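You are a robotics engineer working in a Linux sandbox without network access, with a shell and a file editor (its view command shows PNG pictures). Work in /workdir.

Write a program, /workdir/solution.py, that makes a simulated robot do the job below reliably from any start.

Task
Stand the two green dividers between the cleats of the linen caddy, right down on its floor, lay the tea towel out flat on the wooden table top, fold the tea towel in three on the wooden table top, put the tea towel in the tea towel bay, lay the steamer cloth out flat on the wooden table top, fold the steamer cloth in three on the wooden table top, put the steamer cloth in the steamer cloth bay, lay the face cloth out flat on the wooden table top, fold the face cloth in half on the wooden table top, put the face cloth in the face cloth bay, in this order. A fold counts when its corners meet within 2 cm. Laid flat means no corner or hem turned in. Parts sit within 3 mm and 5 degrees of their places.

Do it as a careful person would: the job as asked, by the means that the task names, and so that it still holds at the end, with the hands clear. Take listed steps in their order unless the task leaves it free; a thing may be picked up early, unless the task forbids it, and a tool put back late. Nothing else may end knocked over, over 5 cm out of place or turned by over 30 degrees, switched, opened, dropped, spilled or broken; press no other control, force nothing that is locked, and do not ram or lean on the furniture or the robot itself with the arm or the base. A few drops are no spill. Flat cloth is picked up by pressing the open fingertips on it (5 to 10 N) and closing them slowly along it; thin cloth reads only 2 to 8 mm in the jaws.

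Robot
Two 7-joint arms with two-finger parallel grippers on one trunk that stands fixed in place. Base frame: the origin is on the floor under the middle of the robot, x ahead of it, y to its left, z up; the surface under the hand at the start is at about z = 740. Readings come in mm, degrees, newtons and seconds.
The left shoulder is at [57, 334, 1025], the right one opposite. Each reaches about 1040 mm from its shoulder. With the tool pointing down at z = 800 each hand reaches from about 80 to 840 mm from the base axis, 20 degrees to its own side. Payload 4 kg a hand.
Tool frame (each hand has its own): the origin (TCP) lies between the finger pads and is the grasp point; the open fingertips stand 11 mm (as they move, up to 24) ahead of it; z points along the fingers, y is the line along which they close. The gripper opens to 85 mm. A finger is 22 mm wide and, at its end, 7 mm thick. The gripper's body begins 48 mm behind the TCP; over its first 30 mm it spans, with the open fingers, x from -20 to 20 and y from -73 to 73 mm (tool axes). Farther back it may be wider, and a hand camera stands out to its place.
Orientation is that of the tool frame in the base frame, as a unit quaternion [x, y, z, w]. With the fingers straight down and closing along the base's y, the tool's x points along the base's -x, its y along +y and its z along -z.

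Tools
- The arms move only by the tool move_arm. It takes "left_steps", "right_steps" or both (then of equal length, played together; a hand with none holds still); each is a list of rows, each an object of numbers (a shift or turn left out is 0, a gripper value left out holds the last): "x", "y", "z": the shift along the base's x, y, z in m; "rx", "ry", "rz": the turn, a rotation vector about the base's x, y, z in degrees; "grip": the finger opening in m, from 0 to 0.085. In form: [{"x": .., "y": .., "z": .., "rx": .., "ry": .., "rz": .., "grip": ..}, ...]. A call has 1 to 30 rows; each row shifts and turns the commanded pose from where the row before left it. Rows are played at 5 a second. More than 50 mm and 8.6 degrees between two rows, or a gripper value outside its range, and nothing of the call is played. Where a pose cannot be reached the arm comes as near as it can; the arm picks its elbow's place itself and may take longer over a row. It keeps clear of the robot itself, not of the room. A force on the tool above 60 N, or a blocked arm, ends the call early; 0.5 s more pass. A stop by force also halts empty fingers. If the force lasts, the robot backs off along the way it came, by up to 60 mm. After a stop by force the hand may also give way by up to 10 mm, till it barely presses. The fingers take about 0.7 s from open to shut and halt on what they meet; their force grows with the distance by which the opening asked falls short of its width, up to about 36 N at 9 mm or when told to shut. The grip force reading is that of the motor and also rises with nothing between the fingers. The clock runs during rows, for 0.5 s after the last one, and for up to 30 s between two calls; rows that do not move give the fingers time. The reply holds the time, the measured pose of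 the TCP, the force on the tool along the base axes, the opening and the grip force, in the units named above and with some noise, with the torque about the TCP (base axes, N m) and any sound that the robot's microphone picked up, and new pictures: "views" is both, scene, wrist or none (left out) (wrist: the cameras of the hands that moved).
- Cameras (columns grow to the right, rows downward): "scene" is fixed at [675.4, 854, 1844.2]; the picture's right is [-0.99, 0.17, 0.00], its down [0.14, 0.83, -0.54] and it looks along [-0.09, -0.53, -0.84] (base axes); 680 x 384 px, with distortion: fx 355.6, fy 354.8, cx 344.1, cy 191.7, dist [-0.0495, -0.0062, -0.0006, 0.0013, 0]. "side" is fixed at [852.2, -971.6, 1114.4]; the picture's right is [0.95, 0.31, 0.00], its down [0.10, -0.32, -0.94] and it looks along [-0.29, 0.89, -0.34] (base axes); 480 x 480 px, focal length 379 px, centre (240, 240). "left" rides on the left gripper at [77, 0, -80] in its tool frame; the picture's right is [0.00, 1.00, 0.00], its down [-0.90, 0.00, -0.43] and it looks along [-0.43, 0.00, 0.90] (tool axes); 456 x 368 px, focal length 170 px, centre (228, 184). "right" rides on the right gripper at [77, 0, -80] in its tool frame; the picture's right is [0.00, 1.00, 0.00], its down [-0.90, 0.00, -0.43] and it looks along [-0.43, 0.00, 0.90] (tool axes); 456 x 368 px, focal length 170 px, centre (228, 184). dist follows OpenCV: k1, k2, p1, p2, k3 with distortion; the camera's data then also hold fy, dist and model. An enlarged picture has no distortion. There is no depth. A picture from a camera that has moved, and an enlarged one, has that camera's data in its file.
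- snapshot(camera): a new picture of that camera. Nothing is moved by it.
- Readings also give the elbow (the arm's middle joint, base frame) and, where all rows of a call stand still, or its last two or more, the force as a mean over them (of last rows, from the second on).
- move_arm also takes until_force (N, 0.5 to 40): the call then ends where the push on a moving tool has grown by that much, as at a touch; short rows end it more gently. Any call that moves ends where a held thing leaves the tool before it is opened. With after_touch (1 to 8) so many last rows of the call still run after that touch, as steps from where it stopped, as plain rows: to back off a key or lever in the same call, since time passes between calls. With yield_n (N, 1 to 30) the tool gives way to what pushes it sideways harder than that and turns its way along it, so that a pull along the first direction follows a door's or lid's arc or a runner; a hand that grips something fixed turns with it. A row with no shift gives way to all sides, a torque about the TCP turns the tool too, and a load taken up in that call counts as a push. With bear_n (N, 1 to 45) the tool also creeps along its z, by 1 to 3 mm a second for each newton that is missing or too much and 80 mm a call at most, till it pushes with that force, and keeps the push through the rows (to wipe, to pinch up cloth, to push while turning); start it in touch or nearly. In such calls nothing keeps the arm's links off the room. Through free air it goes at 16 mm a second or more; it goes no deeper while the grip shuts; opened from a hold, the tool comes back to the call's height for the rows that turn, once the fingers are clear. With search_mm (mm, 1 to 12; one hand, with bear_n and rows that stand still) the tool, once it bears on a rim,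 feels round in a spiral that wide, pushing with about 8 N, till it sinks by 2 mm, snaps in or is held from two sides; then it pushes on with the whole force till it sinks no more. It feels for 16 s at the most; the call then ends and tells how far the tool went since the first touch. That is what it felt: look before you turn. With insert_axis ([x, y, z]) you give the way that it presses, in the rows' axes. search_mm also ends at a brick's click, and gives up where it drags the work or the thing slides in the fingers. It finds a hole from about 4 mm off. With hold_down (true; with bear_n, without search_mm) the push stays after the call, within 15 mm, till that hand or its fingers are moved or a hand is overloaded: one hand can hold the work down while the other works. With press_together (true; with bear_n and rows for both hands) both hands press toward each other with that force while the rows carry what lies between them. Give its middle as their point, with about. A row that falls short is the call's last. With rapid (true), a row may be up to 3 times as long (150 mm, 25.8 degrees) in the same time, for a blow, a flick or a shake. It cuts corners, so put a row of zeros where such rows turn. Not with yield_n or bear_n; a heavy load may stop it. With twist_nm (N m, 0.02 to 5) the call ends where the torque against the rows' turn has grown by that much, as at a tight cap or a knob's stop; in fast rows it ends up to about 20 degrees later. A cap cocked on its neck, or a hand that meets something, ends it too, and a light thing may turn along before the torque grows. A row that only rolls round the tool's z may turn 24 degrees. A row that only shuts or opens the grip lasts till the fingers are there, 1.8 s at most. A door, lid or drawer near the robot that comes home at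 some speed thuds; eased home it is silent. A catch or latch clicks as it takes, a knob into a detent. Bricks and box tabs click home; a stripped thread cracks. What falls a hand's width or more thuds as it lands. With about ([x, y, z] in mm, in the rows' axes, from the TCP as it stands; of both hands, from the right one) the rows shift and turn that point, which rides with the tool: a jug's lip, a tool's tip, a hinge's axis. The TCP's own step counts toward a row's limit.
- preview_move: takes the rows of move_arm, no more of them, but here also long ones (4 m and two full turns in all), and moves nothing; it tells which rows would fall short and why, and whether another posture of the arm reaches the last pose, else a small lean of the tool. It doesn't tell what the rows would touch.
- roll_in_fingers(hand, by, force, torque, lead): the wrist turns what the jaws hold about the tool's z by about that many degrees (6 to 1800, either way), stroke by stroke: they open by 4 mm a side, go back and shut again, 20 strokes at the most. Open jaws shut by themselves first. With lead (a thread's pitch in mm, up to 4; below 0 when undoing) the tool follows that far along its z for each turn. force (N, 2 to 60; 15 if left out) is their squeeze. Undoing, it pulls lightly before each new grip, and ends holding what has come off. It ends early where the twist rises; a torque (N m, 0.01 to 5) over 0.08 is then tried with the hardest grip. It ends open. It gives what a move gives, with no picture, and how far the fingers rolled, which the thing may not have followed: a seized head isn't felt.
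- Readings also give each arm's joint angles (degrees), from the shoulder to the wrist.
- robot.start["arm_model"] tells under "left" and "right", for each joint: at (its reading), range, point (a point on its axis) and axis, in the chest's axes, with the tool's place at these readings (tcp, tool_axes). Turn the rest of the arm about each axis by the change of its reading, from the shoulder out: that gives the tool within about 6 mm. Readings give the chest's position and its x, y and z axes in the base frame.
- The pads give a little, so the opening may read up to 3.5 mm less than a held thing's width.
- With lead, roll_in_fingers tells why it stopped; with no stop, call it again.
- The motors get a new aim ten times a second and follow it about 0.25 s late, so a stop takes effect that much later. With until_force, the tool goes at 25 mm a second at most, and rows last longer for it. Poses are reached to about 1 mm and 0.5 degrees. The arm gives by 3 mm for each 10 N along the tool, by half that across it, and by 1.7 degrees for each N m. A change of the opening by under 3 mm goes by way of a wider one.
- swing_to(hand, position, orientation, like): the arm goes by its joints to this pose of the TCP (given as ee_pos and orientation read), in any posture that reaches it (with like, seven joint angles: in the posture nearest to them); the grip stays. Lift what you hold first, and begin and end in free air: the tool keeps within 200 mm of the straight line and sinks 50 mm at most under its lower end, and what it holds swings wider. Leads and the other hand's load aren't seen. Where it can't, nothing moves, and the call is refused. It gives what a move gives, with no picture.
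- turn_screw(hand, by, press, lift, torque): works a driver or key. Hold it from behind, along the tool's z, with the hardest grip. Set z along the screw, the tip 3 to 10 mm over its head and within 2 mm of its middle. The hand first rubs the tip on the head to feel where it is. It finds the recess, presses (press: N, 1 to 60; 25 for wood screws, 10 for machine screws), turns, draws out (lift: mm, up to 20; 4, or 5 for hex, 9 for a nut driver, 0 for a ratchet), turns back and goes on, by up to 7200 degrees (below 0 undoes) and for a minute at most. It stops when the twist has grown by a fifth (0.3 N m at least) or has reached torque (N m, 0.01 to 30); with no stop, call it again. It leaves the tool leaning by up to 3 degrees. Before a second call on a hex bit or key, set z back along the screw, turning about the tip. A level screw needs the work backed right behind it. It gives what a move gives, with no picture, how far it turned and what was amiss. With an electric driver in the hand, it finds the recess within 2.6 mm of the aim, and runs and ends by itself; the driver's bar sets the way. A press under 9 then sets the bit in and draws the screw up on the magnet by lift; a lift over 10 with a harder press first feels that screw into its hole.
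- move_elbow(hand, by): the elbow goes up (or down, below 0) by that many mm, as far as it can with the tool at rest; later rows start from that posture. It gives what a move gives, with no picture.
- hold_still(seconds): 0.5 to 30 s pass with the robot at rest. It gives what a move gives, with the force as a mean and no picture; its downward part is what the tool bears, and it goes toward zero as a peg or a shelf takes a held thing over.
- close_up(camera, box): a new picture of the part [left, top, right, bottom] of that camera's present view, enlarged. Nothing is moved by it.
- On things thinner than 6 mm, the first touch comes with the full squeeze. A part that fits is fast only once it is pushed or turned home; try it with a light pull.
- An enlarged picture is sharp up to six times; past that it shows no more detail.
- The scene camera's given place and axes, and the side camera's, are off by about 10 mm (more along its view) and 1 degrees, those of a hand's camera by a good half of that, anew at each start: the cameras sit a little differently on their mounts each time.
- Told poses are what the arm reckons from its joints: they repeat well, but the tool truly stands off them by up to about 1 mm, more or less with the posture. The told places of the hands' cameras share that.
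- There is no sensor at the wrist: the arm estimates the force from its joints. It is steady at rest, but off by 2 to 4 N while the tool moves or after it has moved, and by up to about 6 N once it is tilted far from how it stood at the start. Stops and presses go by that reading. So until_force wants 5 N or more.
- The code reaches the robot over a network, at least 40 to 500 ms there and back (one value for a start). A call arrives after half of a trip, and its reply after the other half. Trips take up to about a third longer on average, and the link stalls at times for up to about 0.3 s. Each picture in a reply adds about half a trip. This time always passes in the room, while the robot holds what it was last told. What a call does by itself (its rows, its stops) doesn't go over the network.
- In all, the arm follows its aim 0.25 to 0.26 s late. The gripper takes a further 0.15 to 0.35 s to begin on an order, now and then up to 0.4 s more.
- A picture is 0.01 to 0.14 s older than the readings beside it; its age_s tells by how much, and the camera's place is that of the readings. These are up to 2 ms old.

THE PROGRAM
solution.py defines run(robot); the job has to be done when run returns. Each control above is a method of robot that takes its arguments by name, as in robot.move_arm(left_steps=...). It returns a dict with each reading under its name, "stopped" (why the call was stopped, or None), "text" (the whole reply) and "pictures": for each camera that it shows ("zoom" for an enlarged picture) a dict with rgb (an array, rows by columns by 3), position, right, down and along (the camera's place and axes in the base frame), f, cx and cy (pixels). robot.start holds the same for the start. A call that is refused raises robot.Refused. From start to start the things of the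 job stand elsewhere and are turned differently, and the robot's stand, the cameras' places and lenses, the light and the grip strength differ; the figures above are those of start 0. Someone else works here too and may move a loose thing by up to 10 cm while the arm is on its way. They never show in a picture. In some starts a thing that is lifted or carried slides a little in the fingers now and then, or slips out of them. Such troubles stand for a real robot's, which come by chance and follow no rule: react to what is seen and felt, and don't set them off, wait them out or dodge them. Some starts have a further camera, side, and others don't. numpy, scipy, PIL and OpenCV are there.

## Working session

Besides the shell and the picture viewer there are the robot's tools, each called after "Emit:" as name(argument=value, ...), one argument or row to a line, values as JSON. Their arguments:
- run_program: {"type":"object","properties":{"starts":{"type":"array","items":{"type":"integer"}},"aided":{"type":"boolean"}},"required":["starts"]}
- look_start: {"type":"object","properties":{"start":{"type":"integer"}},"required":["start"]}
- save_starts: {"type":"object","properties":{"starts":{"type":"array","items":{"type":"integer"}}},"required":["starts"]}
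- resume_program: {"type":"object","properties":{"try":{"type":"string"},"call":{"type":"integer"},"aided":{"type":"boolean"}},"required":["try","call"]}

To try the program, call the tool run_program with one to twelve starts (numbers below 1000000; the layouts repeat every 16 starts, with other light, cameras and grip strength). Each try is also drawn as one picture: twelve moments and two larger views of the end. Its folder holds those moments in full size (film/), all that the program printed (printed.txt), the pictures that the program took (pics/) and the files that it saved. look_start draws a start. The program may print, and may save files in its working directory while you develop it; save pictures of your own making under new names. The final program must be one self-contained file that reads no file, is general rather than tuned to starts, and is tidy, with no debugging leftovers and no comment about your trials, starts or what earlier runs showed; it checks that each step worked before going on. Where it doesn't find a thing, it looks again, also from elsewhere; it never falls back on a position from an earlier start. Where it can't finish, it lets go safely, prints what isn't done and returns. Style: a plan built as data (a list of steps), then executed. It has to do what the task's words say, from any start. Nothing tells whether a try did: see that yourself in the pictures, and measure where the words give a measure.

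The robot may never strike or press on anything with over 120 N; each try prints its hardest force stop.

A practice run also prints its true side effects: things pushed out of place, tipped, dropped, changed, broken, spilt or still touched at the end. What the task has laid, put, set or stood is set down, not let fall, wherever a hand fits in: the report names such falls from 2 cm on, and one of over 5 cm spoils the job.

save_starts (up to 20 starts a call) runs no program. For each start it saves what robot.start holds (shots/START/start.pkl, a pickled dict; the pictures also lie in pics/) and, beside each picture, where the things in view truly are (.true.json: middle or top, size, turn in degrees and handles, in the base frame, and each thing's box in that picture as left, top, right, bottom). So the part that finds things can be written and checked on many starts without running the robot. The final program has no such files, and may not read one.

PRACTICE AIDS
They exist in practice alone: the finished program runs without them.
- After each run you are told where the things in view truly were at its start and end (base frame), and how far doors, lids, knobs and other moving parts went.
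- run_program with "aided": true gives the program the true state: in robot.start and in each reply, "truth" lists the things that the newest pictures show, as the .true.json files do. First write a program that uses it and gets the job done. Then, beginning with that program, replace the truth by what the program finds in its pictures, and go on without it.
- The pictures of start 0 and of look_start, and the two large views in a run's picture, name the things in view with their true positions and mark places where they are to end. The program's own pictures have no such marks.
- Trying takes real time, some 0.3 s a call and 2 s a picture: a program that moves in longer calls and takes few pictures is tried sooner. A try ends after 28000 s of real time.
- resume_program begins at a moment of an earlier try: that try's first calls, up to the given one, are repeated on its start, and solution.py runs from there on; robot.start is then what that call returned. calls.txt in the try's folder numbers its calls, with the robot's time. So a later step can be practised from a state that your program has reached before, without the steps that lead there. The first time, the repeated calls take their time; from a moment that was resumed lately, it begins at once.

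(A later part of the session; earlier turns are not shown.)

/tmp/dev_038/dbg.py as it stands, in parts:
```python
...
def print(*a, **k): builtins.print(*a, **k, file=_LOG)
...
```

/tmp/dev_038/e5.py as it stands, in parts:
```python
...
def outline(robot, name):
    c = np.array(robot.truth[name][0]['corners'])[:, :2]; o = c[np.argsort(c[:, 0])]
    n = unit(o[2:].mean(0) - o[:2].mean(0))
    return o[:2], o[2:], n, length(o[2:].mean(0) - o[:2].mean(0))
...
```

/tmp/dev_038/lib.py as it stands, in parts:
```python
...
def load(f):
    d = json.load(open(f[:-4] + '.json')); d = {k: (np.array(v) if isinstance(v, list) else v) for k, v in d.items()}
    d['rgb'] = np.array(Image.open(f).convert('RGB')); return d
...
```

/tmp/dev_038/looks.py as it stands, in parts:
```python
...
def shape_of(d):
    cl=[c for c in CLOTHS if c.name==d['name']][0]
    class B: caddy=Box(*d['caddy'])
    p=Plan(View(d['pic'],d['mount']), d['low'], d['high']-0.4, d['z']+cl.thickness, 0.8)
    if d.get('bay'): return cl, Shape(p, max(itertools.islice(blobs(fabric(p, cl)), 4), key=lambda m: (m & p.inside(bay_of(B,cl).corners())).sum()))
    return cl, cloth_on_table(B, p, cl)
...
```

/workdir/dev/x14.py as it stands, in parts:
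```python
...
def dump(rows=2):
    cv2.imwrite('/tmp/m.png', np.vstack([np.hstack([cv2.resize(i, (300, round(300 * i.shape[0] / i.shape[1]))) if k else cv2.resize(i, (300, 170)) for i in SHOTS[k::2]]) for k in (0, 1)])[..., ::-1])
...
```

```bash
cd /workdir; cat dev/dbg.py dev/r2.py dev/v2.py dev/rs.py; cat mk.sh; ls runs | tail -30; ls dev
```

```text
# ---- development helpers
import time, pickle, json
import os, builtins
_LOG = open('log.txt', 'w', buffering=1)
def print(*a, **k): builtins.print(*a, **k, file=_LOG)
def say(*a): builtins.print(*a); print(*a)
class Spy:
    def __init__(s, robot, verbose=True):
        s._r = robot; s.start = robot.start; s.Refused = robot.Refused; s.truth = {}; s.n = 0; s.verbose = verbose; s.t0 = time.time(); s.clock = 0
        s._take(robot.start)
    def _take(s, r):
        seen = {}
        for t in r.get('truth', []) or []: seen.setdefault(t['name'], []).append(t)
        s.truth.update(seen)
        s.clock = r.get('clock', s.clock)
    def __getattr__(s, name):
        f = getattr(s._r, name)
        def call(**kw):
            s.n += 1
            r = f(**kw); s._take(r)
            if s.verbose and 'clock' in r:
                hands = [h for h in HANDS if h + '_steps' in kw or kw.get('hand') == h]
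                o = {k: v for k, v in kw.items() if k in ('until_force', 'bear_n', 'rapid')}
                n = max([len(kw.get(h + '_steps', [])) for h in HANDS])
                print('  #%d t=%.1f real=%.0f %s %d %s' % (s.n, r['clock'], time.time() - s.t0, name, n, o or ''), ' | '.join('%s %s F%s o%.1f/%.0f j%s' % (h[0].upper(), r[h + '_ee_pos'], r[h + '_force'], r[h + '_opening'], r[h + '_finger_force'], np.round(r[h + '_joint angles']).astype(int).tolist()) for h in hands))
                if r['stopped']: print('     STOP', r['stopped'][:110])
                for l in r['text'].split('\n'):
                    if 'reach' in l or 'sound' in l or 'clear' in l or 'heard' in l: print('     !', l[:200])
            return r
        return call
    def corners(s, name, show=True):
        t = s.truth[name][0]
        if show: print('  TRUTH', name, np.array(t['own_corners']).astype(int).tolist(), t['lies_open'], t['top_z'])
        return np.array(t['own_corners'])
    def zoom(s, cam, P, half):
        c = s.start['pictures'].get(cam) if 'pictures' in s.start else None
        if c is None or c.get('rgb') is None:
            if not hasattr(s, '_cams'): s._cams = {}
            if cam not in s._cams: s._cams[cam] = s.snapshot(camera=cam)['pictures'][cam]
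            c = s._cams[cam]
        d = np.array(P) - c['position']; z = d @ c['along']
        u = c['cx'] + c['f'] * (d @ c['right']) / z; v = c['cy'] + c['f'] * (d @ c['down']) / z
        H, W = c['rgb'].shape[:2]; hv = c['f'] * half / z; hu = hv * W / H
        box = [int(max(0, u - hu)), int(max(0, v - hv)), int(min(W, u + hu)), int(min(H, v + hv))]
        return s.close_up(camera=cam, box=box)
def V(*a): return np.array(a, float)


import traceback
DATA = []; T_END = 1150; STATE = dict(step='', variant=None)
def truth_line(robot, name):
    if name not in robot.truth: return ''
    t = robot.truth[name][0]; c = np.array(t['own_corners'])
    return '%s open %.2f top %d sides %s' % (c.astype(int).tolist(), t['lies_open'], t['top_z'], [round(length(c[k] - c[k - 1])) for k in range(4)])
def record(bench, cloth, s, hand):
    DATA.append(dict(name=cloth.name, pic=s.plan.view.picture, mount=bench.mount[hand], truth=bench.robot.truth.get(cloth.name, [None])[0], low=s.plan.low, high=s.plan.low + np.array(s.mask.shape) * 0.8, z=s.plan.z - cloth.thickness,
                     table=(bench.low, bench.high), caddy=tuple(bench.caddy), lay=bench.last_lay.get(cloth) and tuple(bench.last_lay[cloth]), n=bench.robot.n, acts=[], step=STATE['step'], variant=STATE['variant'], bay=hand == 'right'))
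    STATE['variant'] = None
    pickle.dump(DATA, open('looks.pkl', 'wb'))
    print('LOOK', len(DATA) - 1, STATE['step'], cloth.name, 'area %.2f' % (s.area / cloth.length / cloth.width), 'sides', np.round(s.sides), 'fault', round(turned_in(s)[0][0]), truth_line(bench.robot, cloth.name))
class Enough(BaseException): pass
_find = find_cloth
def find_cloth(bench, cloth):
    if bench.robot.clock > T_END: raise Enough()
    s = _find(bench, cloth); record(bench, cloth, s, 'left'); return s
_inbay = cloth_in_bay
def cloth_in_bay(bench, cloth):
    s = _inbay(bench, cloth)
    if s: record(bench, cloth, s, 'right')
    return s
_stroke = Grip.stroke
_take = Grip.take
def take(self, *a):
    _take(self, *a); print('NOTE grip', [(self.arms.opening(h), round(self.arms.state[h + '_finger_force'])) for h in self.fingers])
Grip.take = take
def stroke(self, openings, height, force, *more):
    kind = 'take' if openings[0] > 0 else 'out' if self.bite.tilt < 0 else 'unpinch'
    print('STROKE', kind, [(h, np.round(f.hold.xy).tolist(), round(f.yaw), round(math.degrees(math.acos(min(1, -self.touches[h].pose.rot.apply(UP)[2]))))) for h, f in self.fingers.items()], 'turn', round(self.route[-1].turn), 'end', np.round(self.route[-1].xy), 'cost', round(self.cost))
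    _stroke(self, openings, height, force, *more)
    if kind == 'unpinch': return
    if DATA: DATA[-1]['acts'].append(([(h, f.place, f.inward) for h, f in self.fingers.items()], self.bite.opening, [self.arms.opening(h) for h in self.fingers])); DATA[-1]['bite'] = tuple(self.bite) + (CORNER_DEPTH,); DATA[-1]['op'] = STATE.get('op'); pickle.dump(DATA, open('looks.pkl', 'wb'))
    print('OPEN', STATE.get('op'), [self.arms.opening(h) for h in self.fingers], STATE.get('pinch', ''))
Grip.stroke = stroke
def tagged(name):
    f = globals()[name]
    def g(*a, **k):
        STATE['op'] = name + ('_over' if k.get('turn_over') else ''); return f(*a, **k)
    g.__name__ = name; globals()[name] = g
for _n in 'hang_by_tip hang_by_hem stroke_out pinch_out take_out'.split(): tagged(_n)
_stretch = Grip.stretch
def stretch(self, station, most):
    a = self.span(); s = _stretch(self, station, most); print('SPAN', round(a), round(s)); return s
Grip.stretch = stretch
K = int(os.getcwd().split('start')[-1]) if 'start' in os.getcwd() else 0
def logged(step):
    def action(bench, *a):
        STATE['step'] = STATE['op'] = step.action.__name__
        try: step.action(bench, *a)
        except Trouble as e: print('TROUBLE', type(e).__name__, round(bench.robot.clock), step.words, e); STATE['trail'] = STATE.get('trail', '') + '!'; raise
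        print('DONE', round(bench.robot.clock), step.words); STATE['trail'] = STATE.get('trail', '') + dict(survey='s', seat_divider='d', lay_flat='L', fold='F', stow='P')[step.action.__name__]
    return step._replace(action=action)
PLAN = [logged(s) for s in PLAN]
_run = run
def run(robot):
    try: _run(Spy(robot))
    except Enough: pass
    except Exception as e:
        print(traceback.format_exc()); say('FAIL', repr(e)[:200])
    say(STATE.get('trail'))
T_END = 1150
_r = K % 3
CLOTHS = CLOTHS[_r:] + CLOTHS[:_r]
PLAN = PLAN[:3] + PLAN[3 + 3 * _r:] + PLAN[3:3 + 3 * _r]
def resumed(robot, run, look):
    k = int(run.split('/')[1])
    class R:
        def __getattr__(s, n): return getattr(robot, n)
    r = R(); st = pickle.load(open('/workdir/shots/%d/start.pkl' % (k % 16), 'rb'))
    r.start = dict({a: st[a] for a in ('arm_model', 'chest position')}, **robot.start)
    spy = Spy(r); b = Bench(spy)
    D = pickle.load(open('/workdir/runs/%s_start%s/looks.pkl' % tuple(run.split('/')), 'rb')); d = D[look]
    b.mount['left'] = [e for e in D if not e['bay']][0]['mount']
    if any(e['bay'] for e in D): b.mount['right'] = [e for e in D if e['bay']][0]['mount']
    (b.low, b.high), b.caddy, b.z = d['table'], Box(*d['caddy']), d['z']
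    cloth = [c for c in CLOTHS if c.name == d['name']][0]
    b.places[cloth] = (d['low'] + d['high']) / 2
    return b, cloth
def guarded(f):
    def run(robot):
        try: f(robot)
        except Enough: pass
        except Exception as e: print(traceback.format_exc()); say('FAIL', repr(e)[:200])
    return run
#!/bin/sh
cd /workdir; rm -rf /tmp/var; mkdir /tmp/var; F=""; for f in "$@"; do F="$F dev/$f.py"; done; cat dev/p[0-9]_*.py dev/dbg.py $F > solution.py; python3 -m py_compile solution.py && wc -l solution.py
033_start32
033_start33
033_start34
033_start35
033_start36
033_start38
033_start40
033_start41
033_start42
033_start43
033_start44
033_start46
034_start32
035_start46
036_start46
037_start41
038_start37
038_start39
038_start45
038_start47
038_start49
038_start50
038_start52
038_start56
038_start58
038_start59
038_start60
038_start62
039_start46
040_start49
base.py
both.sh
corners.py
dbg.py
dv.py
e1.py
e2.py
e3.py
e4.py
e5.py
e6.py
e7.py
e8.py
ed.py
folds.py
foldstat.py
lib.py
lk.sh
looks.py
mends.py
mock.py
mont.py
old_p5_cloth.py
p0_head.py
p1_arms.py
p2_view.py
p3_bench.py
p4_dividers.py
p5_shape.py
p6_grip.py
p7_cloth.py
p8_plan.py
r1.py
r2.py
rs.py
seq.py
stows.py
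v1.py
v2.py
x10.py
x11.py
x12.py
x13.py
x14.py
x5.py
x7.py
x8.py
x9.py
```

```bash
cd /workdir; cat dev/seq.py dev/looks.py dev/corners.py; python3 dev/seq.py 038 | cut -c1-420
```

```text
import pickle,sys,glob
for f in sorted(glob.glob('/workdir/runs/%s_start*/looks.pkl'%sys.argv[1])):
    D=pickle.load(open(f,'rb')); out=[]; last=None
    for i,d in enumerate(D):
        if d['name']!=last: out.append('|%s@%d'%(d['name'][:3],i)); last=d['name']
        op={'hang_by_tip':'T','hang_by_tip_over':'O','hang_by_hem':'H','pinch_out':'p','stroke_out':'s','fold':'F','stow':'P','take_out':'X',None:'.'}.get(d.get('op'),'?')
        miss='*' if d['acts'] and op not in 's' and min(d['acts'][0][2])<0.5 else ''
        out.append('%s%s%s'%(round(100*d['truth']['lies_open']) if d['truth'] else '',op,miss))
    print(f.split('start')[1].split('/')[0],' '.join(out))
exec(open('/workdir/dev/lib.py').read())
def shape_of(d):
    cl=[c for c in CLOTHS if c.name==d['name']][0]
    class B: caddy=Box(*d['caddy'])
    p=Plan(View(d['pic'],d['mount']), d['low'], d['high']-0.4, d['z']+cl.thickness, 0.8)
    if d.get('bay'): return cl, Shape(p, max(itertools.islice(blobs(fabric(p, cl)), 4), key=lambda m: (m & p.inside(bay_of(B,cl).corners())).sum()))
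    return cl, cloth_on_table(B, p, cl)
def draw(d, tag, size=270, half=240):
    cl,s=shape_of(d); m=(s.outline.min(0)+s.outline.max(0))/2; cell=2*half/size
    v=View(d['pic'],d['mount']); p=Plan(v,m-half,m+half,d['z']+cl.thickness,cell/2)
    im=cv2.resize(p.rgb[::-1,::-1],(size,size),interpolation=cv2.INTER_AREA).copy()
    P=lambda xy: tuple(np.int32(np.round((m+half-np.asarray(xy)[:2])[::-1]/cell)).tolist())
    if d['truth']:
        for q in d['truth']['own_corners']: cv2.circle(im,P(q),4,(255,0,0))
    for acts,op,res in d['acts']:
        for (h,xy,inw),r in zip(acts,res):
            col=(0,255,0) if r>0.5 else (255,255,0)
            cv2.line(im,P(xy),P(xy-inw*max(op,5)),col,1); cv2.circle(im,P(xy),2,col,-1); cv2.putText(im,'%s%.1f'%(h[0],r),P(xy+(6,-6)),0,0.35,col)
    cv2.putText(im,'%s a%.2f o%.2f f%d'%(tag,s.area/cl.length/cl.width,d['truth']['lies_open'] if d['truth'] else 0,turned_in(s)[0][0]),(2,10),0,0.38,(255,255,255))
    cv2.putText(im,'%d,%d'%tuple(m),(2,size-4),0,0.35,(255,255,255))
    return im
if __name__=='__main__':
    ims=[]; size=int(os.environ.get('S',250)); half=int(os.environ.get('H',240))
    for a in sys.argv[2:]:
        r,*rest=a.split(':'); D=pickle.load(open('/workdir/runs/%s_start%s/looks.pkl'%tuple(r.split('/')),'rb'))
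        ks=range(len(D)) if not rest else [k for part in rest[0].split(',') for k in (range(int(part.split('-')[0]),min(len(D),int(part.split('-')[-1])+1)))]
        ims+=[draw(D[k],'%s.%d'%(r.split('/')[1],k),size,half) for k in ks]
    show(ims,int(sys.argv[1]))
exec(open('/workdir/dev/looks.py').read().split("if __name__")[0])
def corner_ims(d, tag, half=45, size=150):
    cl,s=shape_of(d); v=View(d['pic'],d['mount']); out=[]
    for q in d['truth']['own_corners']:
        q=np.array(q); f=s.frame[np.argmin(np.linalg.norm(s.frame-q[:2],axis=1))]
        m=f+unit(s.centre-f)*20; cell=2*half/size
        p=Plan(v,m-half,m+half,d['z']+cl.thickness,cell); im=p.rgb[::-1,::-1][:size,:size].copy()
        P=lambda xy: tuple(np.int32(np.round((m+half-np.asarray(xy)[:2])[::-1]/cell)).tolist())
        cv2.circle(im,P(q),3,(255,0,0)); cv2.circle(im,P(f),2,(0,255,0),-1)
        cv2.putText(im,'%s z%d d%d'%(tag,q[2],length(q[:2]-f)),(2,10),0,0.35,(255,255,0))
        out.append(im)
    return out
if __name__=='__main__':
    ims=[]
    for a in sys.argv[2:]:
        r,*rest=a.split(':'); D=pickle.load(open('/workdir/runs/%s_start%s/looks.pkl'%tuple(r.split('/')),'rb'))
        ks=[k for part in rest[0].split(',') for k in (range(int(part.split('-')[0]),min(len(D),int(part.split('-')[-1])+1)))]
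        for k in ks: ims+=corner_ims(D[k],'%s.%d'%(r.split('/')[1],k))
    show(ims,int(sys.argv[1]))
37 |fac@0 39T |ste@1 29T 29H 33H 40H 56H 89s 89H 93s 93H 93s 92H 93s 92H 88H 89T* 91s 91H 91s 90H 91s 93s 93H 92s 91O 44T 43T 40H 49H 86T 56T 54T 52T 55T
39 |fac@0 38T |tea@1 26T 35T 45T 46H 58H* 58H 98. 98F 33. 33P 52H 75H 97H 93H 96. 96F 33. 33P 37. 37X 34T 54H 97H 97p 98. 98F 33. 33P 38. |ste@30 26T 42T 56T 74H 98. 98F 36. 36P 36. 36X 21T 43T 48T
45 |fac@0 37T |tea@1 23T 39T 49H 83H 97p 99. 99F 34. 34P 20T 37T 52T 45T 41T 42T* 42T 42H 40T 41H 41T 41H 57H 90H 92s 90H 93s 93p 94p 94s 96H 96p
47 |tea@0 27T |fac@1 35T 39T 35T 43T 49T 51T 48T 53T 37T 43H 38H 42H 43T 42T 50H 46H 50H* 48H 52H 57H 59H 60H 60H 60T 47T 35T 50T 52T 50T 43T 40T 57T 86H
49 |fac@0 37T |ste@1 25T 44T 51H 81H 97. 97F 36. 36P 33. |fac@10 38T 57T 78T 66T 83H 100. 100F 52. 52P 48. 48X 42T 51H 65H 65H 31T 52T 85H 99. 99F 51. 51P 26T 57T 54T 48T 83T
52 |fac@0 38T |ste@1 22T 58T 81H 96. 96F 36. 36P 34T 31H* |tea@10 40T |ste@11 33T 51T 58H 95. 95F 32. 32P 36. 36X 27T 29T 46T 71T 66H 74H 88H 96p 92H 95. 95p 94s 95s 95H 97p 94s 95. 95F 32. 32P 34. 34X 31T 47T 33T
56 |fac@0 36T 47T 55H 80H 100. 100F 49. 49T 49T 50H 49H 48H 50H 51H 47H 50T 39H 44H 44H 52H 100. 100F 52. 52P 31. 31X 42H 45H 49H 49T 57T 78T 57T 44T 48T 49T 44T
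59 |tea@0 24T |fac@1 36T 40T 53T 53T 54T 62T 53T 68T 39T 48T 40T 39T 44T 59H 99. 99F 52. 52P 27T 51T 66T 50T 41T 47T 85H 58T 100H 99. 99F 52. 52P 32T 44T 44T 60T* 59T 44T
60 |fac@0 37T |tea@1 29T 58H 89p 89H 93H 96s 97H 97s 98. 98F 34. 34P 35. |ste@14 36T 77H* 78H 97. 97F 35. 35P 32. 32X 21T 43T 45T 48T 33T 45T 42T 47H* 48T 41T
62 |tea@0 24T |fac@1 38T 48T 56H 84H 98. 98F 51. 51P 28. 28X 27T 39T 52T 59T 57T 61T 51T 59T 53T 58H 84s 85T 78H 100. 100F 52. 52H 51H 52H 49T 53H 54H 54H 53T 50T 56T
```

```bash
cd /workdir; cat dev/lib.py; ls -d runs/*_start*/looks.pkl | cut -d/ -f2 | cut -d_ -f1 | sort | uniq -c; python3 - <<'E'
import pickle
D=pickle.load(open('/workdir/runs/038_start47/looks.pkl','rb'))
d=D[3]; print({k:v for k,v in d.items() if k!='pic'}); print(d['pic']['rgb'].shape, d['pic']['f'])
E
```

```text
import pickle, json, glob, os, sys
from PIL import Image
for _f in sorted(glob.glob('/workdir/dev/p[0-9]*_*.py')): exec(compile(open(_f).read(), _f, 'exec'))
def load(f):
    d = json.load(open(f[:-4] + '.json')); d = {k: (np.array(v) if isinstance(v, list) else v) for k, v in d.items()}
    d['rgb'] = np.array(Image.open(f).convert('RGB')); return d
def show(ims, cols=3, out='/tmp/m.png', flip=False):
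    ims = [np.stack([i] * 3, -1) if i.ndim == 2 else i for i in ims]
    ims = [np.clip(i, 0, 255).astype(np.uint8) if i.dtype != bool else i.astype(np.uint8) * 255 for i in ims]
    if flip: ims = [i[::-1, ::-1] for i in ims]
    h = max(i.shape[0] for i in ims) + 2; w = max(i.shape[1] for i in ims) + 2; cols = min(cols, len(ims))
    W = np.zeros((h * ((len(ims) + cols - 1) // cols), w * cols, 3), np.uint8)
    for k, i in enumerate(ims): W[k // cols * h:k // cols * h + i.shape[0], k % cols * w:k % cols * w + i.shape[1]] = i
    Image.fromarray(W).save(out)
def V(*a): return np.array(a, float)
      4 006
      1 007
      1 008
      1 009
      1 010
      1 011
      1 012
      1 013
     12 017
      6 018
      1 019
      1 020
      1 021
      1 022
      9 023
      1 024
      1 025
      1 026
      1 027
      1 028
      1 029
      1 030
      1 031
      1 032
     11 033
      1 035
      1 036
      1 037
     10 038
      1 039
      1 040
{'name': 'face cloth', 'mount': array([ 0.3255745 , -0.74861812, -0.7888204 , -0.19409683,  0.35010427,
        0.20697878]), 'truth': {'name': 'face cloth', 'centre': [614.0, 67.0, 753.0], 'corners': [[718.0, 73.0, 750.0], [670.0, 149.0, 755.0], [481.0, 57.0, 745.0], [572.0, -12.0, 756.0]], 'top_z': 791.0, 'own_corners': [[481.0, 57.0, 745.0], [592.0, 74.0, 743.0], [649.0, 116.0, 791.0], [573.0, 105.0, 763.0]], 'lies_open': 0.35}, 'low': array([437.30653017, -60.99060095]), 'high': array([775.70653017, 193.40939905]), 'z': np.float64(739.9002399748026), 'table': (array([ 254., -448.]), array([942., 748.])), 'caddy': (array([ 526.43415527, -258.76496973]), np.float64(0.43650281555270626), (481.0, 316.0)), 'lay': (array([568.        ,  96.06265532]), array([[767.20367344,  94.49971192]]), [True], False), 'n': 127, 'acts':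 [([('left', array([545.39100848,  20.15242524]), array([ 0.87158533, -0.49024383]))], 58.0, [6.8])], 'step': 'lay_flat', 'variant': None, 'bay': False, 'bite': (58.0, 0.0, 24, False, 9.0, 15.0), 'op': 'hang_by_tip'}
(368, 456, 3) 401.4
```

```bash
cd /workdir; S=200 H=200 python3 dev/looks.py 7 038/47:1-28
```

```text
(no output)
```

View /tmp/m.png

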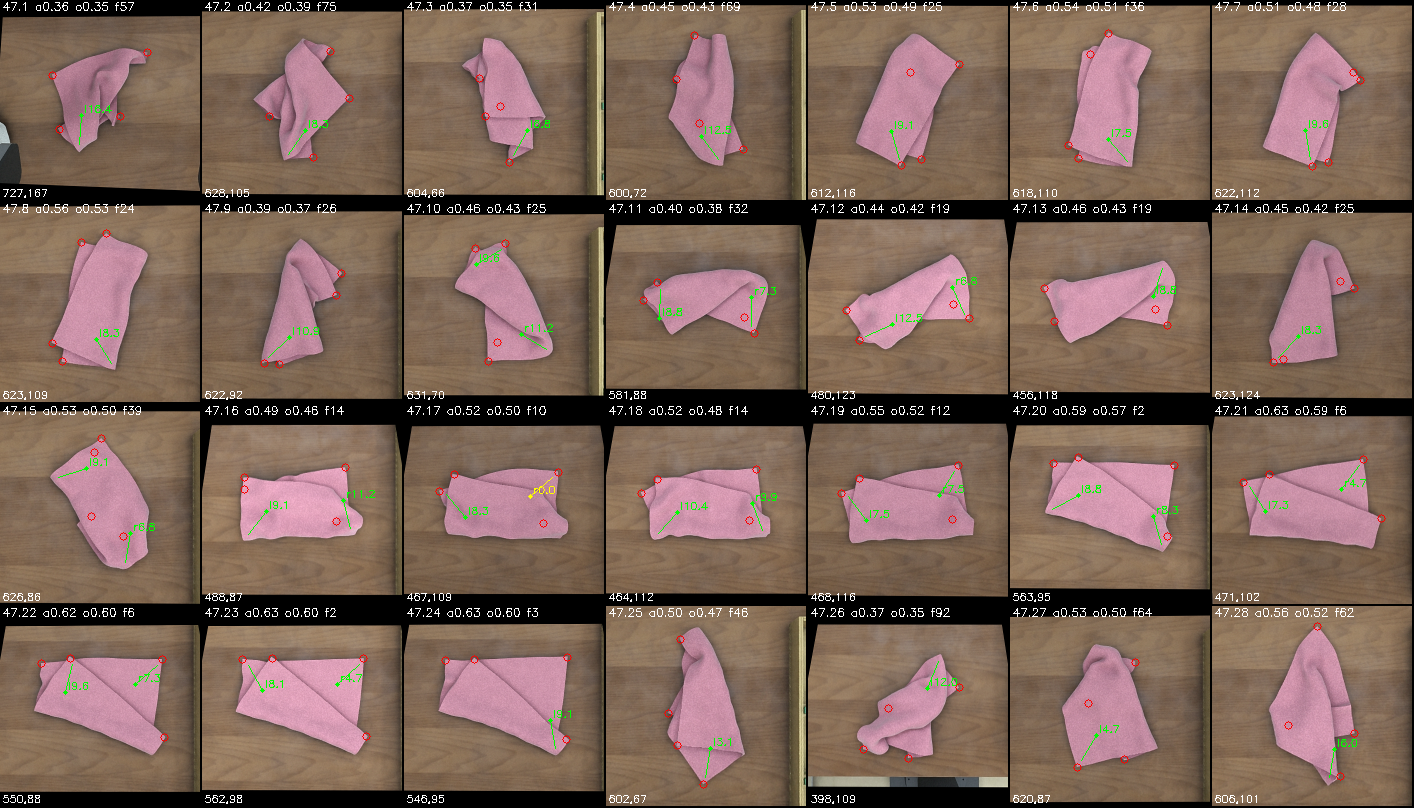

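```bash
cd /workdir; cat > dev/an1.py <<'E'
exec(open('/workdir/dev/looks.py').read().split("if __name__")[0])
R=[]
for run in ('017','018','023','033','038'):
  for f in sorted(glob.glob('/workdir/runs/%s_start*/looks.pkl'%run)):
    D=pickle.load(open(f,'rb')); k=f.split('start')[1].split('/')[0]
    for i,d in enumerate(D):
        if d.get('bay') or not d['truth']: continue
        try: cl,s=shape_of(d)
        except Exception as e: continue
        if s is None: continue
        nxt=D[i+1] if i+1<len(D) and D[i+1]['name']==d['name'] else None
        R.append(dict(id='%s/%s:%d'%(run,k,i),name=d['name'][:3],C=np.array(d['truth']['own_corners']),open=d['truth']['lies_open'],tips=[tuple(t) for t in s.tips],outline=s.outline[::3].astype(np.float32),area=s.area/cl.length/cl.width,
           acts=d['acts'],bite=d.get('bite'),op=d.get('op'),step=d.get('step'),nopen=nxt and nxt['truth'] and nxt['truth']['lies_open'],lay=d.get('lay')))
pickle.dump(R,open('/tmp/R.pkl','wb')); print(len(R))
E
time python3 dev/an1.py; python3 - <<'E'
import pickle,collections
R=pickle.load(open('/tmp/R.pkl','rb'))
print(collections.Counter((r['id'][:3],r['name'],r['op'],r['bite'] and (round(r['bite'][0]),r['bite'][1],r['bite'][-1])) for r in R if r['op'] in('hang_by_tip','hang_by_hem',None) and r['acts']).most_common(40))
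E
```

```text
1385
[(('018', 'tea', None, None), 209), (('038', 'fac', 'hang_by_tip', (58, 0.0, 15.0)), 92), (('018', 'ste', None, None), 71), (('033', 'ste', 'hang_by_hem', (38, 0.0, 15.0)), 51), (('038', 'fac', 'hang_by_hem', (58, 0.0, 15.0)), 46), (('033', 'tea', 'hang_by_tip', (38, 0.0, 15.0)), 45), (('023', 'tea', 'hang_by_tip', (38, 0.0, 28.0)), 43), (('017', 'tea', None, None), 39), (('023', 'tea', 'hang_by_hem', (38, 0.0, 28.0)), 38), (('038', 'ste', 'hang_by_tip', (38, 0.0, 15.0)), 38), (('033', 'tea', 'hang_by_hem', (38, 0.0, 15.0)), 37), (('033', 'fac', 'hang_by_tip', (44, 0.0, 15.0)), 35), (('033', 'ste', 'hang_by_tip', (38, 0.0, 15.0)), 26), (('038', 'ste', 'hang_by_hem', (38, 0.0, 15.0)), 26), (('023', 'tea', 'hang_by_hem', (30, 0.0, 26.0)), 21), (('023', 'tea', 'hang_by_hem', (42, 0.0, 33.0)), 21), (('023', 'tea', 'hang_by_tip', (42, 0.0, 33.0)), 20), (('038', 'tea', 'hang_by_hem', (38, 0.0, 15.0)), 20), (('038', 'tea', 'hang_by_tip', (38, 0.0, 15.0)), 19), (('023', 'tea', 'hang_by_tip', (30, 0.0, 26.0)), 18), (('033', 'fac', 'hang_by_hem', (44, 0.0, 15.0)), 18), (('017', 'ste', None, None), 11), (('023', 'ste', 'hang_by_tip', (38, 0.0, 28.0)), 11), (('017', 'fac', None, None), 9), (('033', 'fac', 'hang_by_tip', (50, 0.0, 15.0)), 8), (('018', 'fac', None, None), 6), (('023', 'fac', 'hang_by_tip', (44, 0.0, 28.0)), 5), (('033', 'ste', 'hang_by_hem', (44, 0.0, 15.0)), 5), (('023', 'ste', 'hang_by_tip', (42, 0.0, 33.0)), 4), (('033', 'fac', 'hang_by_hem', (50, 0.0, 15.0)), 4), (('023', 'tea', 'hang_by_hem', (46, 0.0, 28.0)), 3), (('023', 'ste', 'hang_by_hem', (38, 0.0, 28.0)), 3), (('023', 'ste', 'hang_by_tip', (30, 0.0, 26.0)), 3), (('023', 'fac', 'hang_by_tip', (48, 0.0, 33.0)), 2), (('023', 'ste', 'hang_by_hem', (42, 0.0, 33.0)), 2), (('023', 'fac', 'hang_by_tip',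 (36, 0.0, 26.0)), 2), (('033', 'fac', 'hang_by_tip', (56, 0.0, 15.0)), 2), (('038', 'ste', 'hang_by_hem', (44, 0.0, 15.0)), 2), (('038', 'tea', 'hang_by_hem', (44, 0.0, 15.0)), 2), (('023', 'tea', 'hang_by_hem', (38, 0.0, 26.0)), 1)]
real	1m13.781s
user	1m14.634s
sys	0m2.939s
```

```bash
cd /workdir; cat > dev/an2.py <<'E'
import pickle,collections,numpy as np
R=pickle.load(open('/tmp/R.pkl','rb'))
L=np.linalg.norm
T=collections.defaultdict(list)
for r in R:
    if r['id'][:3] not in ('023','033','038') or r['op'] not in('hang_by_tip','hang_by_hem') or not r['acts'] or r['nopen'] is None or r['open']>0.82: continue
    fs,op,res=r['acts'][0]
    if min(res)<0.5: continue
    ks=[];ds=[];n2=[]
    for (h,xy,inw) in fs:
        tips=np.array([t[1] for t in r['tips']]); hold=xy-inw*op; tip=tips[L(tips-hold,axis=1).argmin()]
        d=L(r['C'][:,:2]-tip,axis=1); ks.append(d.argmin()); ds.append(d.min()); n2.append(np.sort(d)[1])
    th=5.0 if r['name']=='fac' else 2.0
    lim=6.3 if r['name']=='fac' else 2.9
    code=''.join(sorted(('C' if d<20 else 'c' if d<50 else 'x')+('1' if o<lim else '2') for d,o in zip(ds,res)))
    if len(ks)==2: code+=' adj' if (ks[0]-ks[1])%2 else ' same' if ks[0]==ks[1] else ' diag'
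    T[(r['name']=='fac',code)].append((r['open'],r['nopen']))
for k in sorted(T):
    a=np.array(T[k])
    if len(a)>2: print(k,len(a),'open %.2f -> %.2f'%tuple(a.mean(0)),' >.8: %.2f  >.65: %.2f'%((a[:,1]>.8).mean(),(a[:,1]>.65).mean()))
# readings
for nm in ('fac','tea','ste'):
    v=[o for r in R if r['name']==nm and r['op'] in('hang_by_tip','hang_by_hem') and r['acts'] and r['open']>.85 for o in r['acts'][0][2]]
    w=[o for r in R if r['name']==nm and r['op'] in('hang_by_tip','hang_by_hem') and r['acts'] and r['open']<.85 for o in r['acts'][0][2]]
    print(nm,'open',np.histogram(v,np.arange(0,13,.5 if nm!='fac' else 1))[0],'other',np.histogram(w,np.arange(0,13,.5 if nm!='fac' else 1))[0])
E
python3 dev/an2.py
```

```text
(False, 'C1') 99 open 0.42 -> 0.49  >.8: 0.01  >.65: 0.14
(False, 'C1C1 adj') 40 open 0.64 -> 0.82  >.8: 0.70  >.65: 0.82
(False, 'C1C2 adj') 25 open 0.58 -> 0.71  >.8: 0.36  >.65: 0.64
(False, 'C1c1 adj') 7 open 0.65 -> 0.79  >.8: 0.57  >.65: 0.86
(False, 'C1c2 adj') 11 open 0.59 -> 0.77  >.8: 0.55  >.65: 0.82
(False, 'C1x1 adj') 6 open 0.48 -> 0.70  >.8: 0.00  >.65: 0.83
(False, 'C1x1 diag') 4 open 0.47 -> 0.53  >.8: 0.00  >.65: 0.00
(False, 'C1x2 adj') 13 open 0.52 -> 0.69  >.8: 0.23  >.65: 0.77
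(False, 'C2') 42 open 0.38 -> 0.43  >.8: 0.00  >.65: 0.00
(False, 'C2C2 adj') 7 open 0.66 -> 0.82  >.8: 0.57  >.65: 0.86
(False, 'C2x1 adj') 4 open 0.47 -> 0.66  >.8: 0.00  >.65: 0.75
(False, 'C2x2 adj') 6 open 0.52 -> 0.56  >.8: 0.00  >.65: 0.50
(False, 'c1') 15 open 0.37 -> 0.43  >.8: 0.00  >.65: 0.00
(False, 'c2') 31 open 0.39 -> 0.39  >.8: 0.00  >.65: 0.00
(False, 'c2x2 adj') 4 open 0.36 -> 0.55  >.8: 0.00  >.65: 0.00
(False, 'x1') 8 open 0.34 -> 0.39  >.8: 0.00  >.65: 0.00
(False, 'x2') 17 open 0.37 -> 0.40  >.8: 0.00  >.65: 0.00
(False, 'x2x2 adj') 4 open 0.64 -> 0.69  >.8: 0.00  >.65: 0.75
(True, 'C1') 38 open 0.51 -> 0.56  >.8: 0.13  >.65: 0.21
(True, 'C1C1 adj') 6 open 0.68 -> 0.72  >.8: 0.50  >.65: 0.50
(True, 'C1C2 adj') 14 open 0.57 -> 0.76  >.8: 0.50  >.65: 0.57
(True, 'C2') 41 open 0.48 -> 0.52  >.8: 0.05  >.65: 0.10
(True, 'C2C2 adj') 11 open 0.49 -> 0.58  >.8: 0.18  >.65: 0.18
(True, 'C2C2 diag') 4 open 0.50 -> 0.50  >.8: 0.00  >.65: 0.00
(True, 'c2') 8 open 0.44 -> 0.49  >.8: 0.00  >.65: 0.00
(True, 'c2x2 diag') 3 open 0.50 -> 0.54  >.8: 0.00  >.65: 0.00
(True, 'x1') 5 open 0.45 -> 0.52  >.8: 0.00  >.65: 0.20
(True, 'x2') 19 open 0.43 -> 0.47  >.8: 0.00  >.65: 0.00
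(True, 'x2x2 adj') 3 open 0.49 -> 0.50  >.8: 0.00  >.65: 0.00
(True, 'x2x2 diag') 5 open 0.48 -> 0.50  >.8: 0.00  >.65: 0.00
fac open [0 1 2 1 7 2 2 0 1 0 0 0] other [10  1  7 15 42 18 37 41 46 20  7 11]
tea open [ 3  0  0  3 46  6  1  0  0  2  0  0  0  1  1  0  0  1  0  0  0  0  0  0
  0] other [  8   4   2  15 115  63  41  31  13   9   9   2   6  13   7  12  14   5
   1   2   0   0   0   0   0]
ste open [ 3  0  0 14 25  1  0  0  0  0  0  1  0  1  0  0  1  2  0  0  0  0  0  0
  0] other [  6   0   2  42 114  16  12   4   3   0   2   1   2   0   2   4   5   3
   0   0   0   0   0   0   0]
```

```bash
cd /workdir; cat > dev/an3.py <<'E'
import pickle,collections,numpy as np,sys
R=pickle.load(open('/tmp/R.pkl','rb'))
L=np.linalg.norm
out=collections.defaultdict(list); st=collections.defaultdict(list)
for i,r in enumerate(R):
    if r['id'][:3] not in ('033','038') or r['op'] not in('hang_by_tip',) or not r['acts'] or r['nopen'] is None or r['open']>0.82: continue
    fs,op,res=r['acts'][0]
    if min(res)<0.5: continue
    h,xy,inw=fs[0]
    tips=np.array([t[1] for t in r['tips']]); hold=xy-inw*op; tip=tips[L(tips-hold,axis=1).argmin()]
    d=L(r['C'][:,:2]-tip,axis=1); k=d.argmin()
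    if d.min()<20 and np.sort(d)[1]>70:
        n=R[i+1]; out[r['name']].append(n['id'])
        tips=np.array([t[1] for t in n['tips']])
        e=[L(tips-n['C'][(k+j)%4,:2],axis=1).min()<12 for j in range(4)]
        st[r['name']].append(e+[e[1] or e[3], (e[1] or e[3]) and n['op']=='hang_by_hem', n['op']=='hang_by_hem'])
for k in out: print(k,len(out[k]),np.mean(st[k],0).round(2))
open('/tmp/ids.txt','w').write(' '.join(sum([out[k][:14] for k in ('tea','ste','fac')],[])))
E
python3 dev/an3.py; S=200 H=230 python3 dev/looks.py 7 $(cat /tmp/ids.txt)
```

```text
tea 33 [0.76 0.36 0.79 0.18 0.48 0.21 0.42]
ste 41 [0.83 0.24 0.88 0.34 0.51 0.32 0.49]
fac 62 [0.82 0.44 0.87 0.37 0.63 0.19 0.21]
```

View /tmp/m.png

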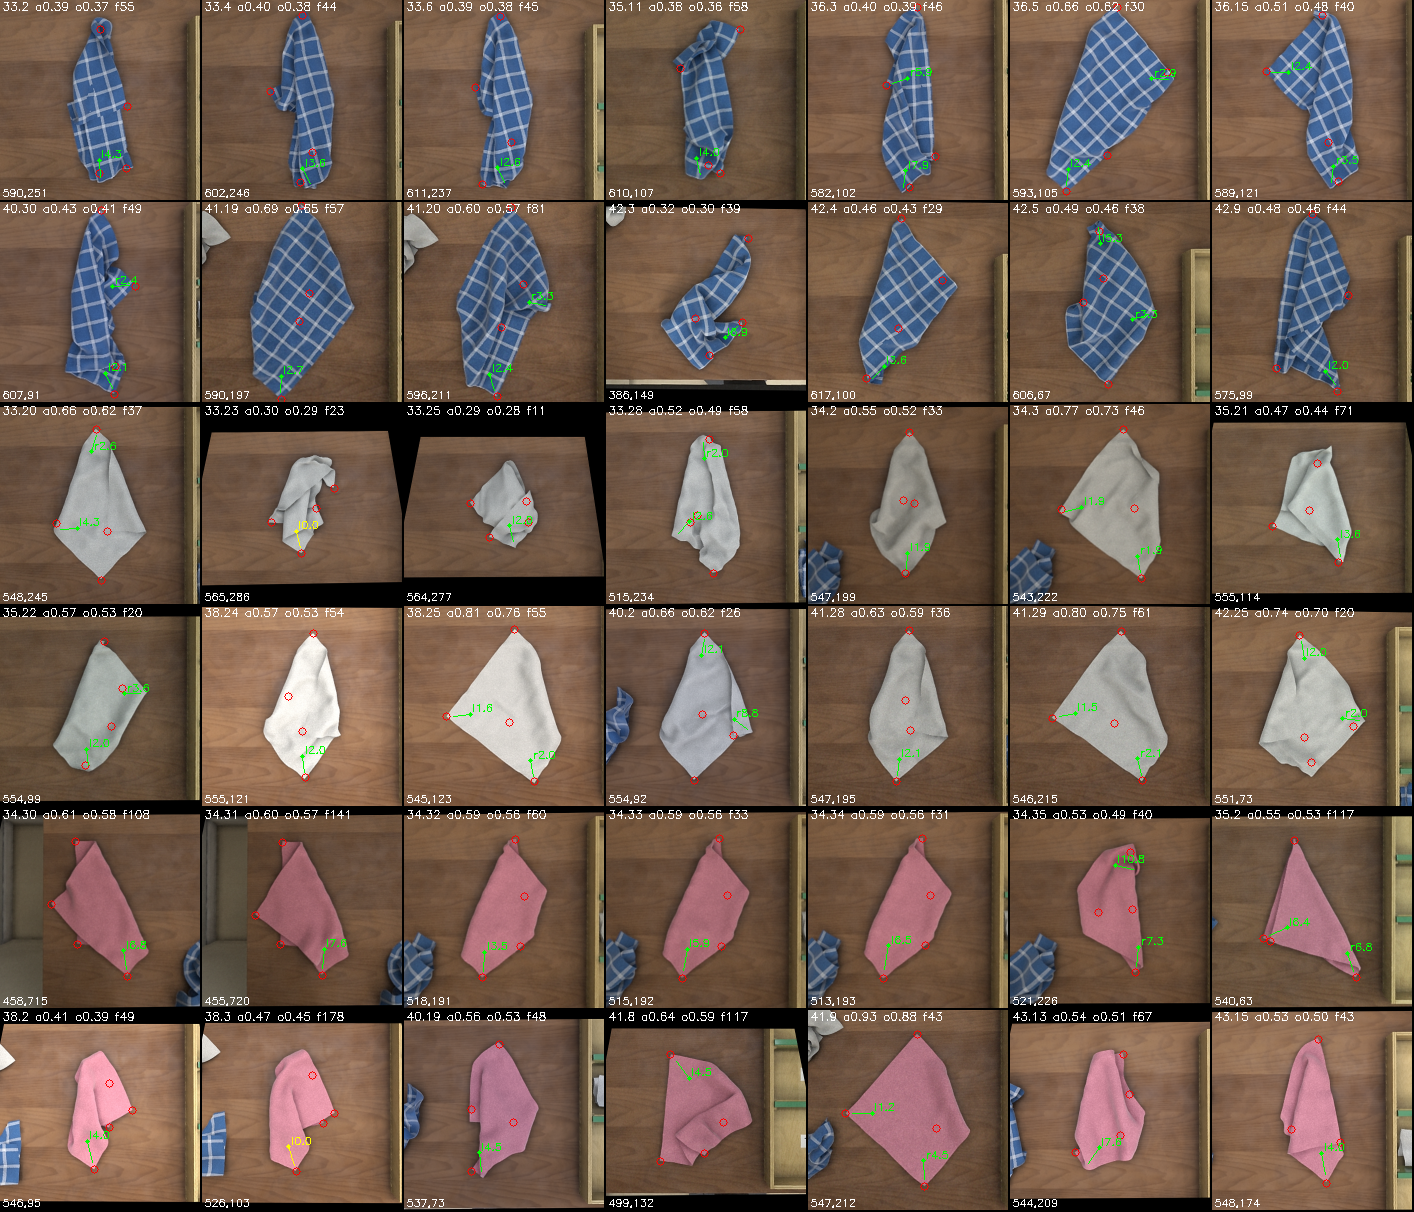

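```bash
cd /workdir; python3 dev/seq.py 033 | cut -c1-420
```

```text
33 |fac@0 37T |tea@1 25T 37T 41T 38T 38T 38T 38H 67H 95p 95s 95H 95p 96H 97. 97F 35. 35P 33. |ste@19 25T 62H 79H 30T 29T* 29T 28T 33T 28T 49H 69H 68H 70H 72H 75H 81H
34 |fac@0 34T |ste@1 32T 52T 73H 93s 92p 90H* 91H 94. 94F 38. 38H 69H 71H 73H 94p 94. 94F 38. 38H 73H 94p 94s 94. 94F 38. 38P 34. |fac@28 57T* 57T 58T 57T 56T 56T 56T 49H 56H 100p
35 |fac@0 38T 39T 53H 94s 98s 100. 100F 51. 51P 53. |tea@10 24T 36T 41H 59H 92H 96. 96F 34. 34P 29. |ste@20 25T 44T 53H 83H 95p 95s 94. 94F 40. 40H 63T 54H 53H 57H 55H
36 |fac@0 38T |tea@1 25T 28T 39H 51T 62H 88H 97H 99. 99F 34. 34P 39. 39X 49T 48H 89H 97p 98H 98. 98F 33. 33P 33. |ste@24 21T 38H 62H 62H 92s 93p 93s 94H 97. 97F 41. 41H 61H 93p 93. 93F 35. 35P 33.
38 |fac@0 38T 40T 39T 45T* 44H 53H 53H 100. 100F 51. 51P 51. |tea@12 23H 55H 96p 96p 96H 97p 97. 97F 34. 34P 31. |ste@23 42T 53T 76H 98. 98F 40. 40H 57H 64H 92s 90s 91H* 91s 90H 93s 92s 92H 92H 96.
40 |fac@0 36T |ste@1 31T 62H 84H 95. 95F 37. 37H 54H 94. 94F 35. 35P 32. |fac@14 45T 30T 39H 44H 47T 53T 55H 76H 90H 100. 100F 52. 52P 49. |tea@28 25T 34T 41H 94H 98. 98F 33. 33P 33.
41 |fac@0 38T 51T* 51T* 51T 73H 59T* 59T* 59T 59T 88H 88H 88H 100. 100F 51. 51P 55. |tea@17 25T 42T 65T 57H 84H 98. 98F 33. 33P 34. |ste@27 32T 59T 75H 98. 98F 35. 35P 34.
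42 |fac@0 38T |tea@1 27T 38T 30T 43T 46H 53H 68H 60T 46T 50T 38T 50T 43T 44H 75H 97s 97p 97. 97F 33. 33P 32. |ste@23 21T 51T 70H 90H 93s 95H 95s 95H 97s 96H 98s 96O 34T 31T 35H
43 |fac@0 36T |tea@1 24T |ste@2 24T 39T 63H* 67H 97p 96. 96F 33. 33P 31. |fac@12 40T 51T 51T 50T 51T 46H 89H 100. 100F 51. 51P 53. |tea@24 34T 39T 53T 38T 43T 42T 42T 41T 46T 41T 53T 40T 37T
44 |fac@0 37T 54H 99p 100s 100p 100H 99p 100s 100s 100. 100F 52. 52P 53. |tea@14 29T 78H 96s 96H* 95s 95p 95s 94H* 94H 99. 99F 33. 33P 32. |ste@28 36T 77H 45T 75H 78H* 80H 97. 97F 38. 38P 34.
46 |fac@0 38T |ste@1 28T 70H 98. 98F 36. 36P 34. |fac@8 48T 41T 62T 38T 38T 39T 49H 76H 31T 50H* 51H 100. 100F 51. 51P 51. |tea@24 24T 36T 49H 72H 74H 69H 77H 75H 79H 75T 73H
```

```bash
cd /workdir; awk '/^LOOK 14 /,/^LOOK 16 /' runs/038_start60/log.txt | cut -c1-75 | head -70; grep -h '^DONE' runs/038_start60/log.txt runs/038_start39/log.txt
```

```text
LOOK 14 lay_flat steamer cloth area 0.37 sides [172. 204. 175. 156.] fault 
  #255 t=568.5 real=1255 move_arm 8  L [706.4, 618.8, 822.4] F[3.8, -1.1, 1
STROKE take [('left', [699.0, 635.0], 26, 0)] turn -116 end [705. 196.] cos
  #257 t=571.0 real=1258 move_arm 3  L [707.7, 617.4, 768.7] F[-0.2, 0.3, 3
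  #258 t=573.0 real=1262 move_arm 5 {'bear_n': 9.0} L [708.5, 618.0, 764.0]
  #259 t=575.8 real=1269 move_arm 9 {'bear_n': 9.0} L [717.1, 603.4, 765.8]
OPEN hang_by_tip [2.4] 
  #260 t=578.1 real=1275 move_arm 2  L [717.2, 603.3, 766.2] F[1.4, 0.8, 1.
  #261 t=579.3 real=1278 move_arm 1  L [715.8, 600.6, 770.3] F[2.4, -0.8, 2
NOTE grip [(2.4, 23)]
  #262 t=584.1 real=1292 move_arm 18  L [362.1, 196.3, 1080.3] F[1.1, -1.3,
  #263 t=588.4 real=1306 move_arm 16  L [706.6, 195.5, 772.4] F[2.2, 0.1, 0
STROKE unpinch [('left', [699.0, 635.0], 26, 0)] turn -116 end [705. 196.] 
  #264 t=589.6 real=1310 move_arm 1  L [706.3, 195.7, 767.5] F[1.1, 0.7, 1.
  #265 t=591.6 real=1315 move_arm 5 {'bear_n': 6} L [707.2, 195.4, 765.6] F
  #266 t=594.6 real=1321 move_arm 10 {'bear_n': 6} L [741.5, 196.1, 762.9] 
  #267 t=596.0 real=1323 move_arm 2  L [740.6, 196.0, 830.2] F[0.9, -0.6, 1
  #268 t=599.8 real=1326 move_arm 14  L [550.3, 195.4, 1124.5] F[0.7, -1.2,
LOOK 15 lay_flat steamer cloth area 0.82 sides [266. 267. 163. 253.] fault 
  #271 t=605.3 real=1332 move_arm 12  L [474.2, 234.6, 823.1] F[1.2, -1.1, 
STROKE take [('left', [455.0, 237.0], 82, 0), ('right', [589.0, 52.0], -6, 
  #274 t=608.7 real=1336 move_arm 3  L [473.9, 233.9, 768.3] F[2.5, -1.1, 0
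  #275 t=610.8 real=1340 move_arm 5 {'bear_n': 9.0} L [474.4, 234.5, 764.0]
  #276 t=613.7 real=1349 move_arm 9 {'bear_n': 9.0} L [492.9, 231.7, 765.4]
OPEN hang_by_hem [2.0, 0.0] 
  #277 t=616.0 real=1355 move_arm 2  L [492.5, 231.5, 765.8] F[1.3, 0.8, 1.
  #278 t=617.3 real=1358 move_arm 1  L [492.5, 231.8, 773.5] F[3.4, -0.1, 0
STROKE unpinch [('left', [455.0, 237.0], 82, 0), ('right', [589.0, 52.0], -
  #279 t=618.5 real=1362 move_arm 1  L [492.5, 231.6, 768.0] F[1.5, -2.6, 0
  #280 t=620.6 real=1368 move_arm 5 {'bear_n': 6} L [493.0, 231.9, 765.4] F
  #281 t=623.4 real=1376 move_arm 9 {'bear_n': 6} L [470.1, 234.9, 762.3] F
  #282 t=624.8 real=1378 move_arm 2  L [468.3, 235.1, 830.4] F[3.1, -1.5, 1
TROUBLE Trouble 625 lay the steamer cloth out flat the fingers missed the s
lay the steamer cloth out flat: the fingers missed the steamer cloth
  #283 t=628.3 real=1382 move_arm 12  L [594.5, 402.4, 1154.4] F[3.2, -0.7,
  #285 t=631.9 real=1385 move_arm 8  L [577.6, 180.9, 1123.3] F[3.1, 0.0, 1
LOOK 16 lay_flat steamer cloth area 0.83 sides [258. 251. 212. 257.] fault 
DONE 41 find the table and the caddy
DONE 96 stand a divider between the far cleats
DONE 164 stand a divider between the near cleats
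DONE 469 lay the tea towel out flat
DONE 504 fold the tea towel in three
DONE 556 put the tea towel in its bay
DONE 670 lay the steamer cloth out flat
DONE 708 fold the steamer cloth in three
DONE 33 find the table and the caddy
DONE 76 stand a divider between the far cleats
DONE 119 stand a divider between the near cleats
DONE 339 lay the tea towel out flat
DONE 369 fold the tea towel in three
DONE 544 lay the tea towel out flat
DONE 569 fold the tea towel in three
DONE 770 lay the tea towel out flat
DONE 794 fold the tea towel in three
DONE 834 put the tea towel in its bay
DONE 964 lay the steamer cloth out flat
DONE 993 fold the steamer cloth in three
```

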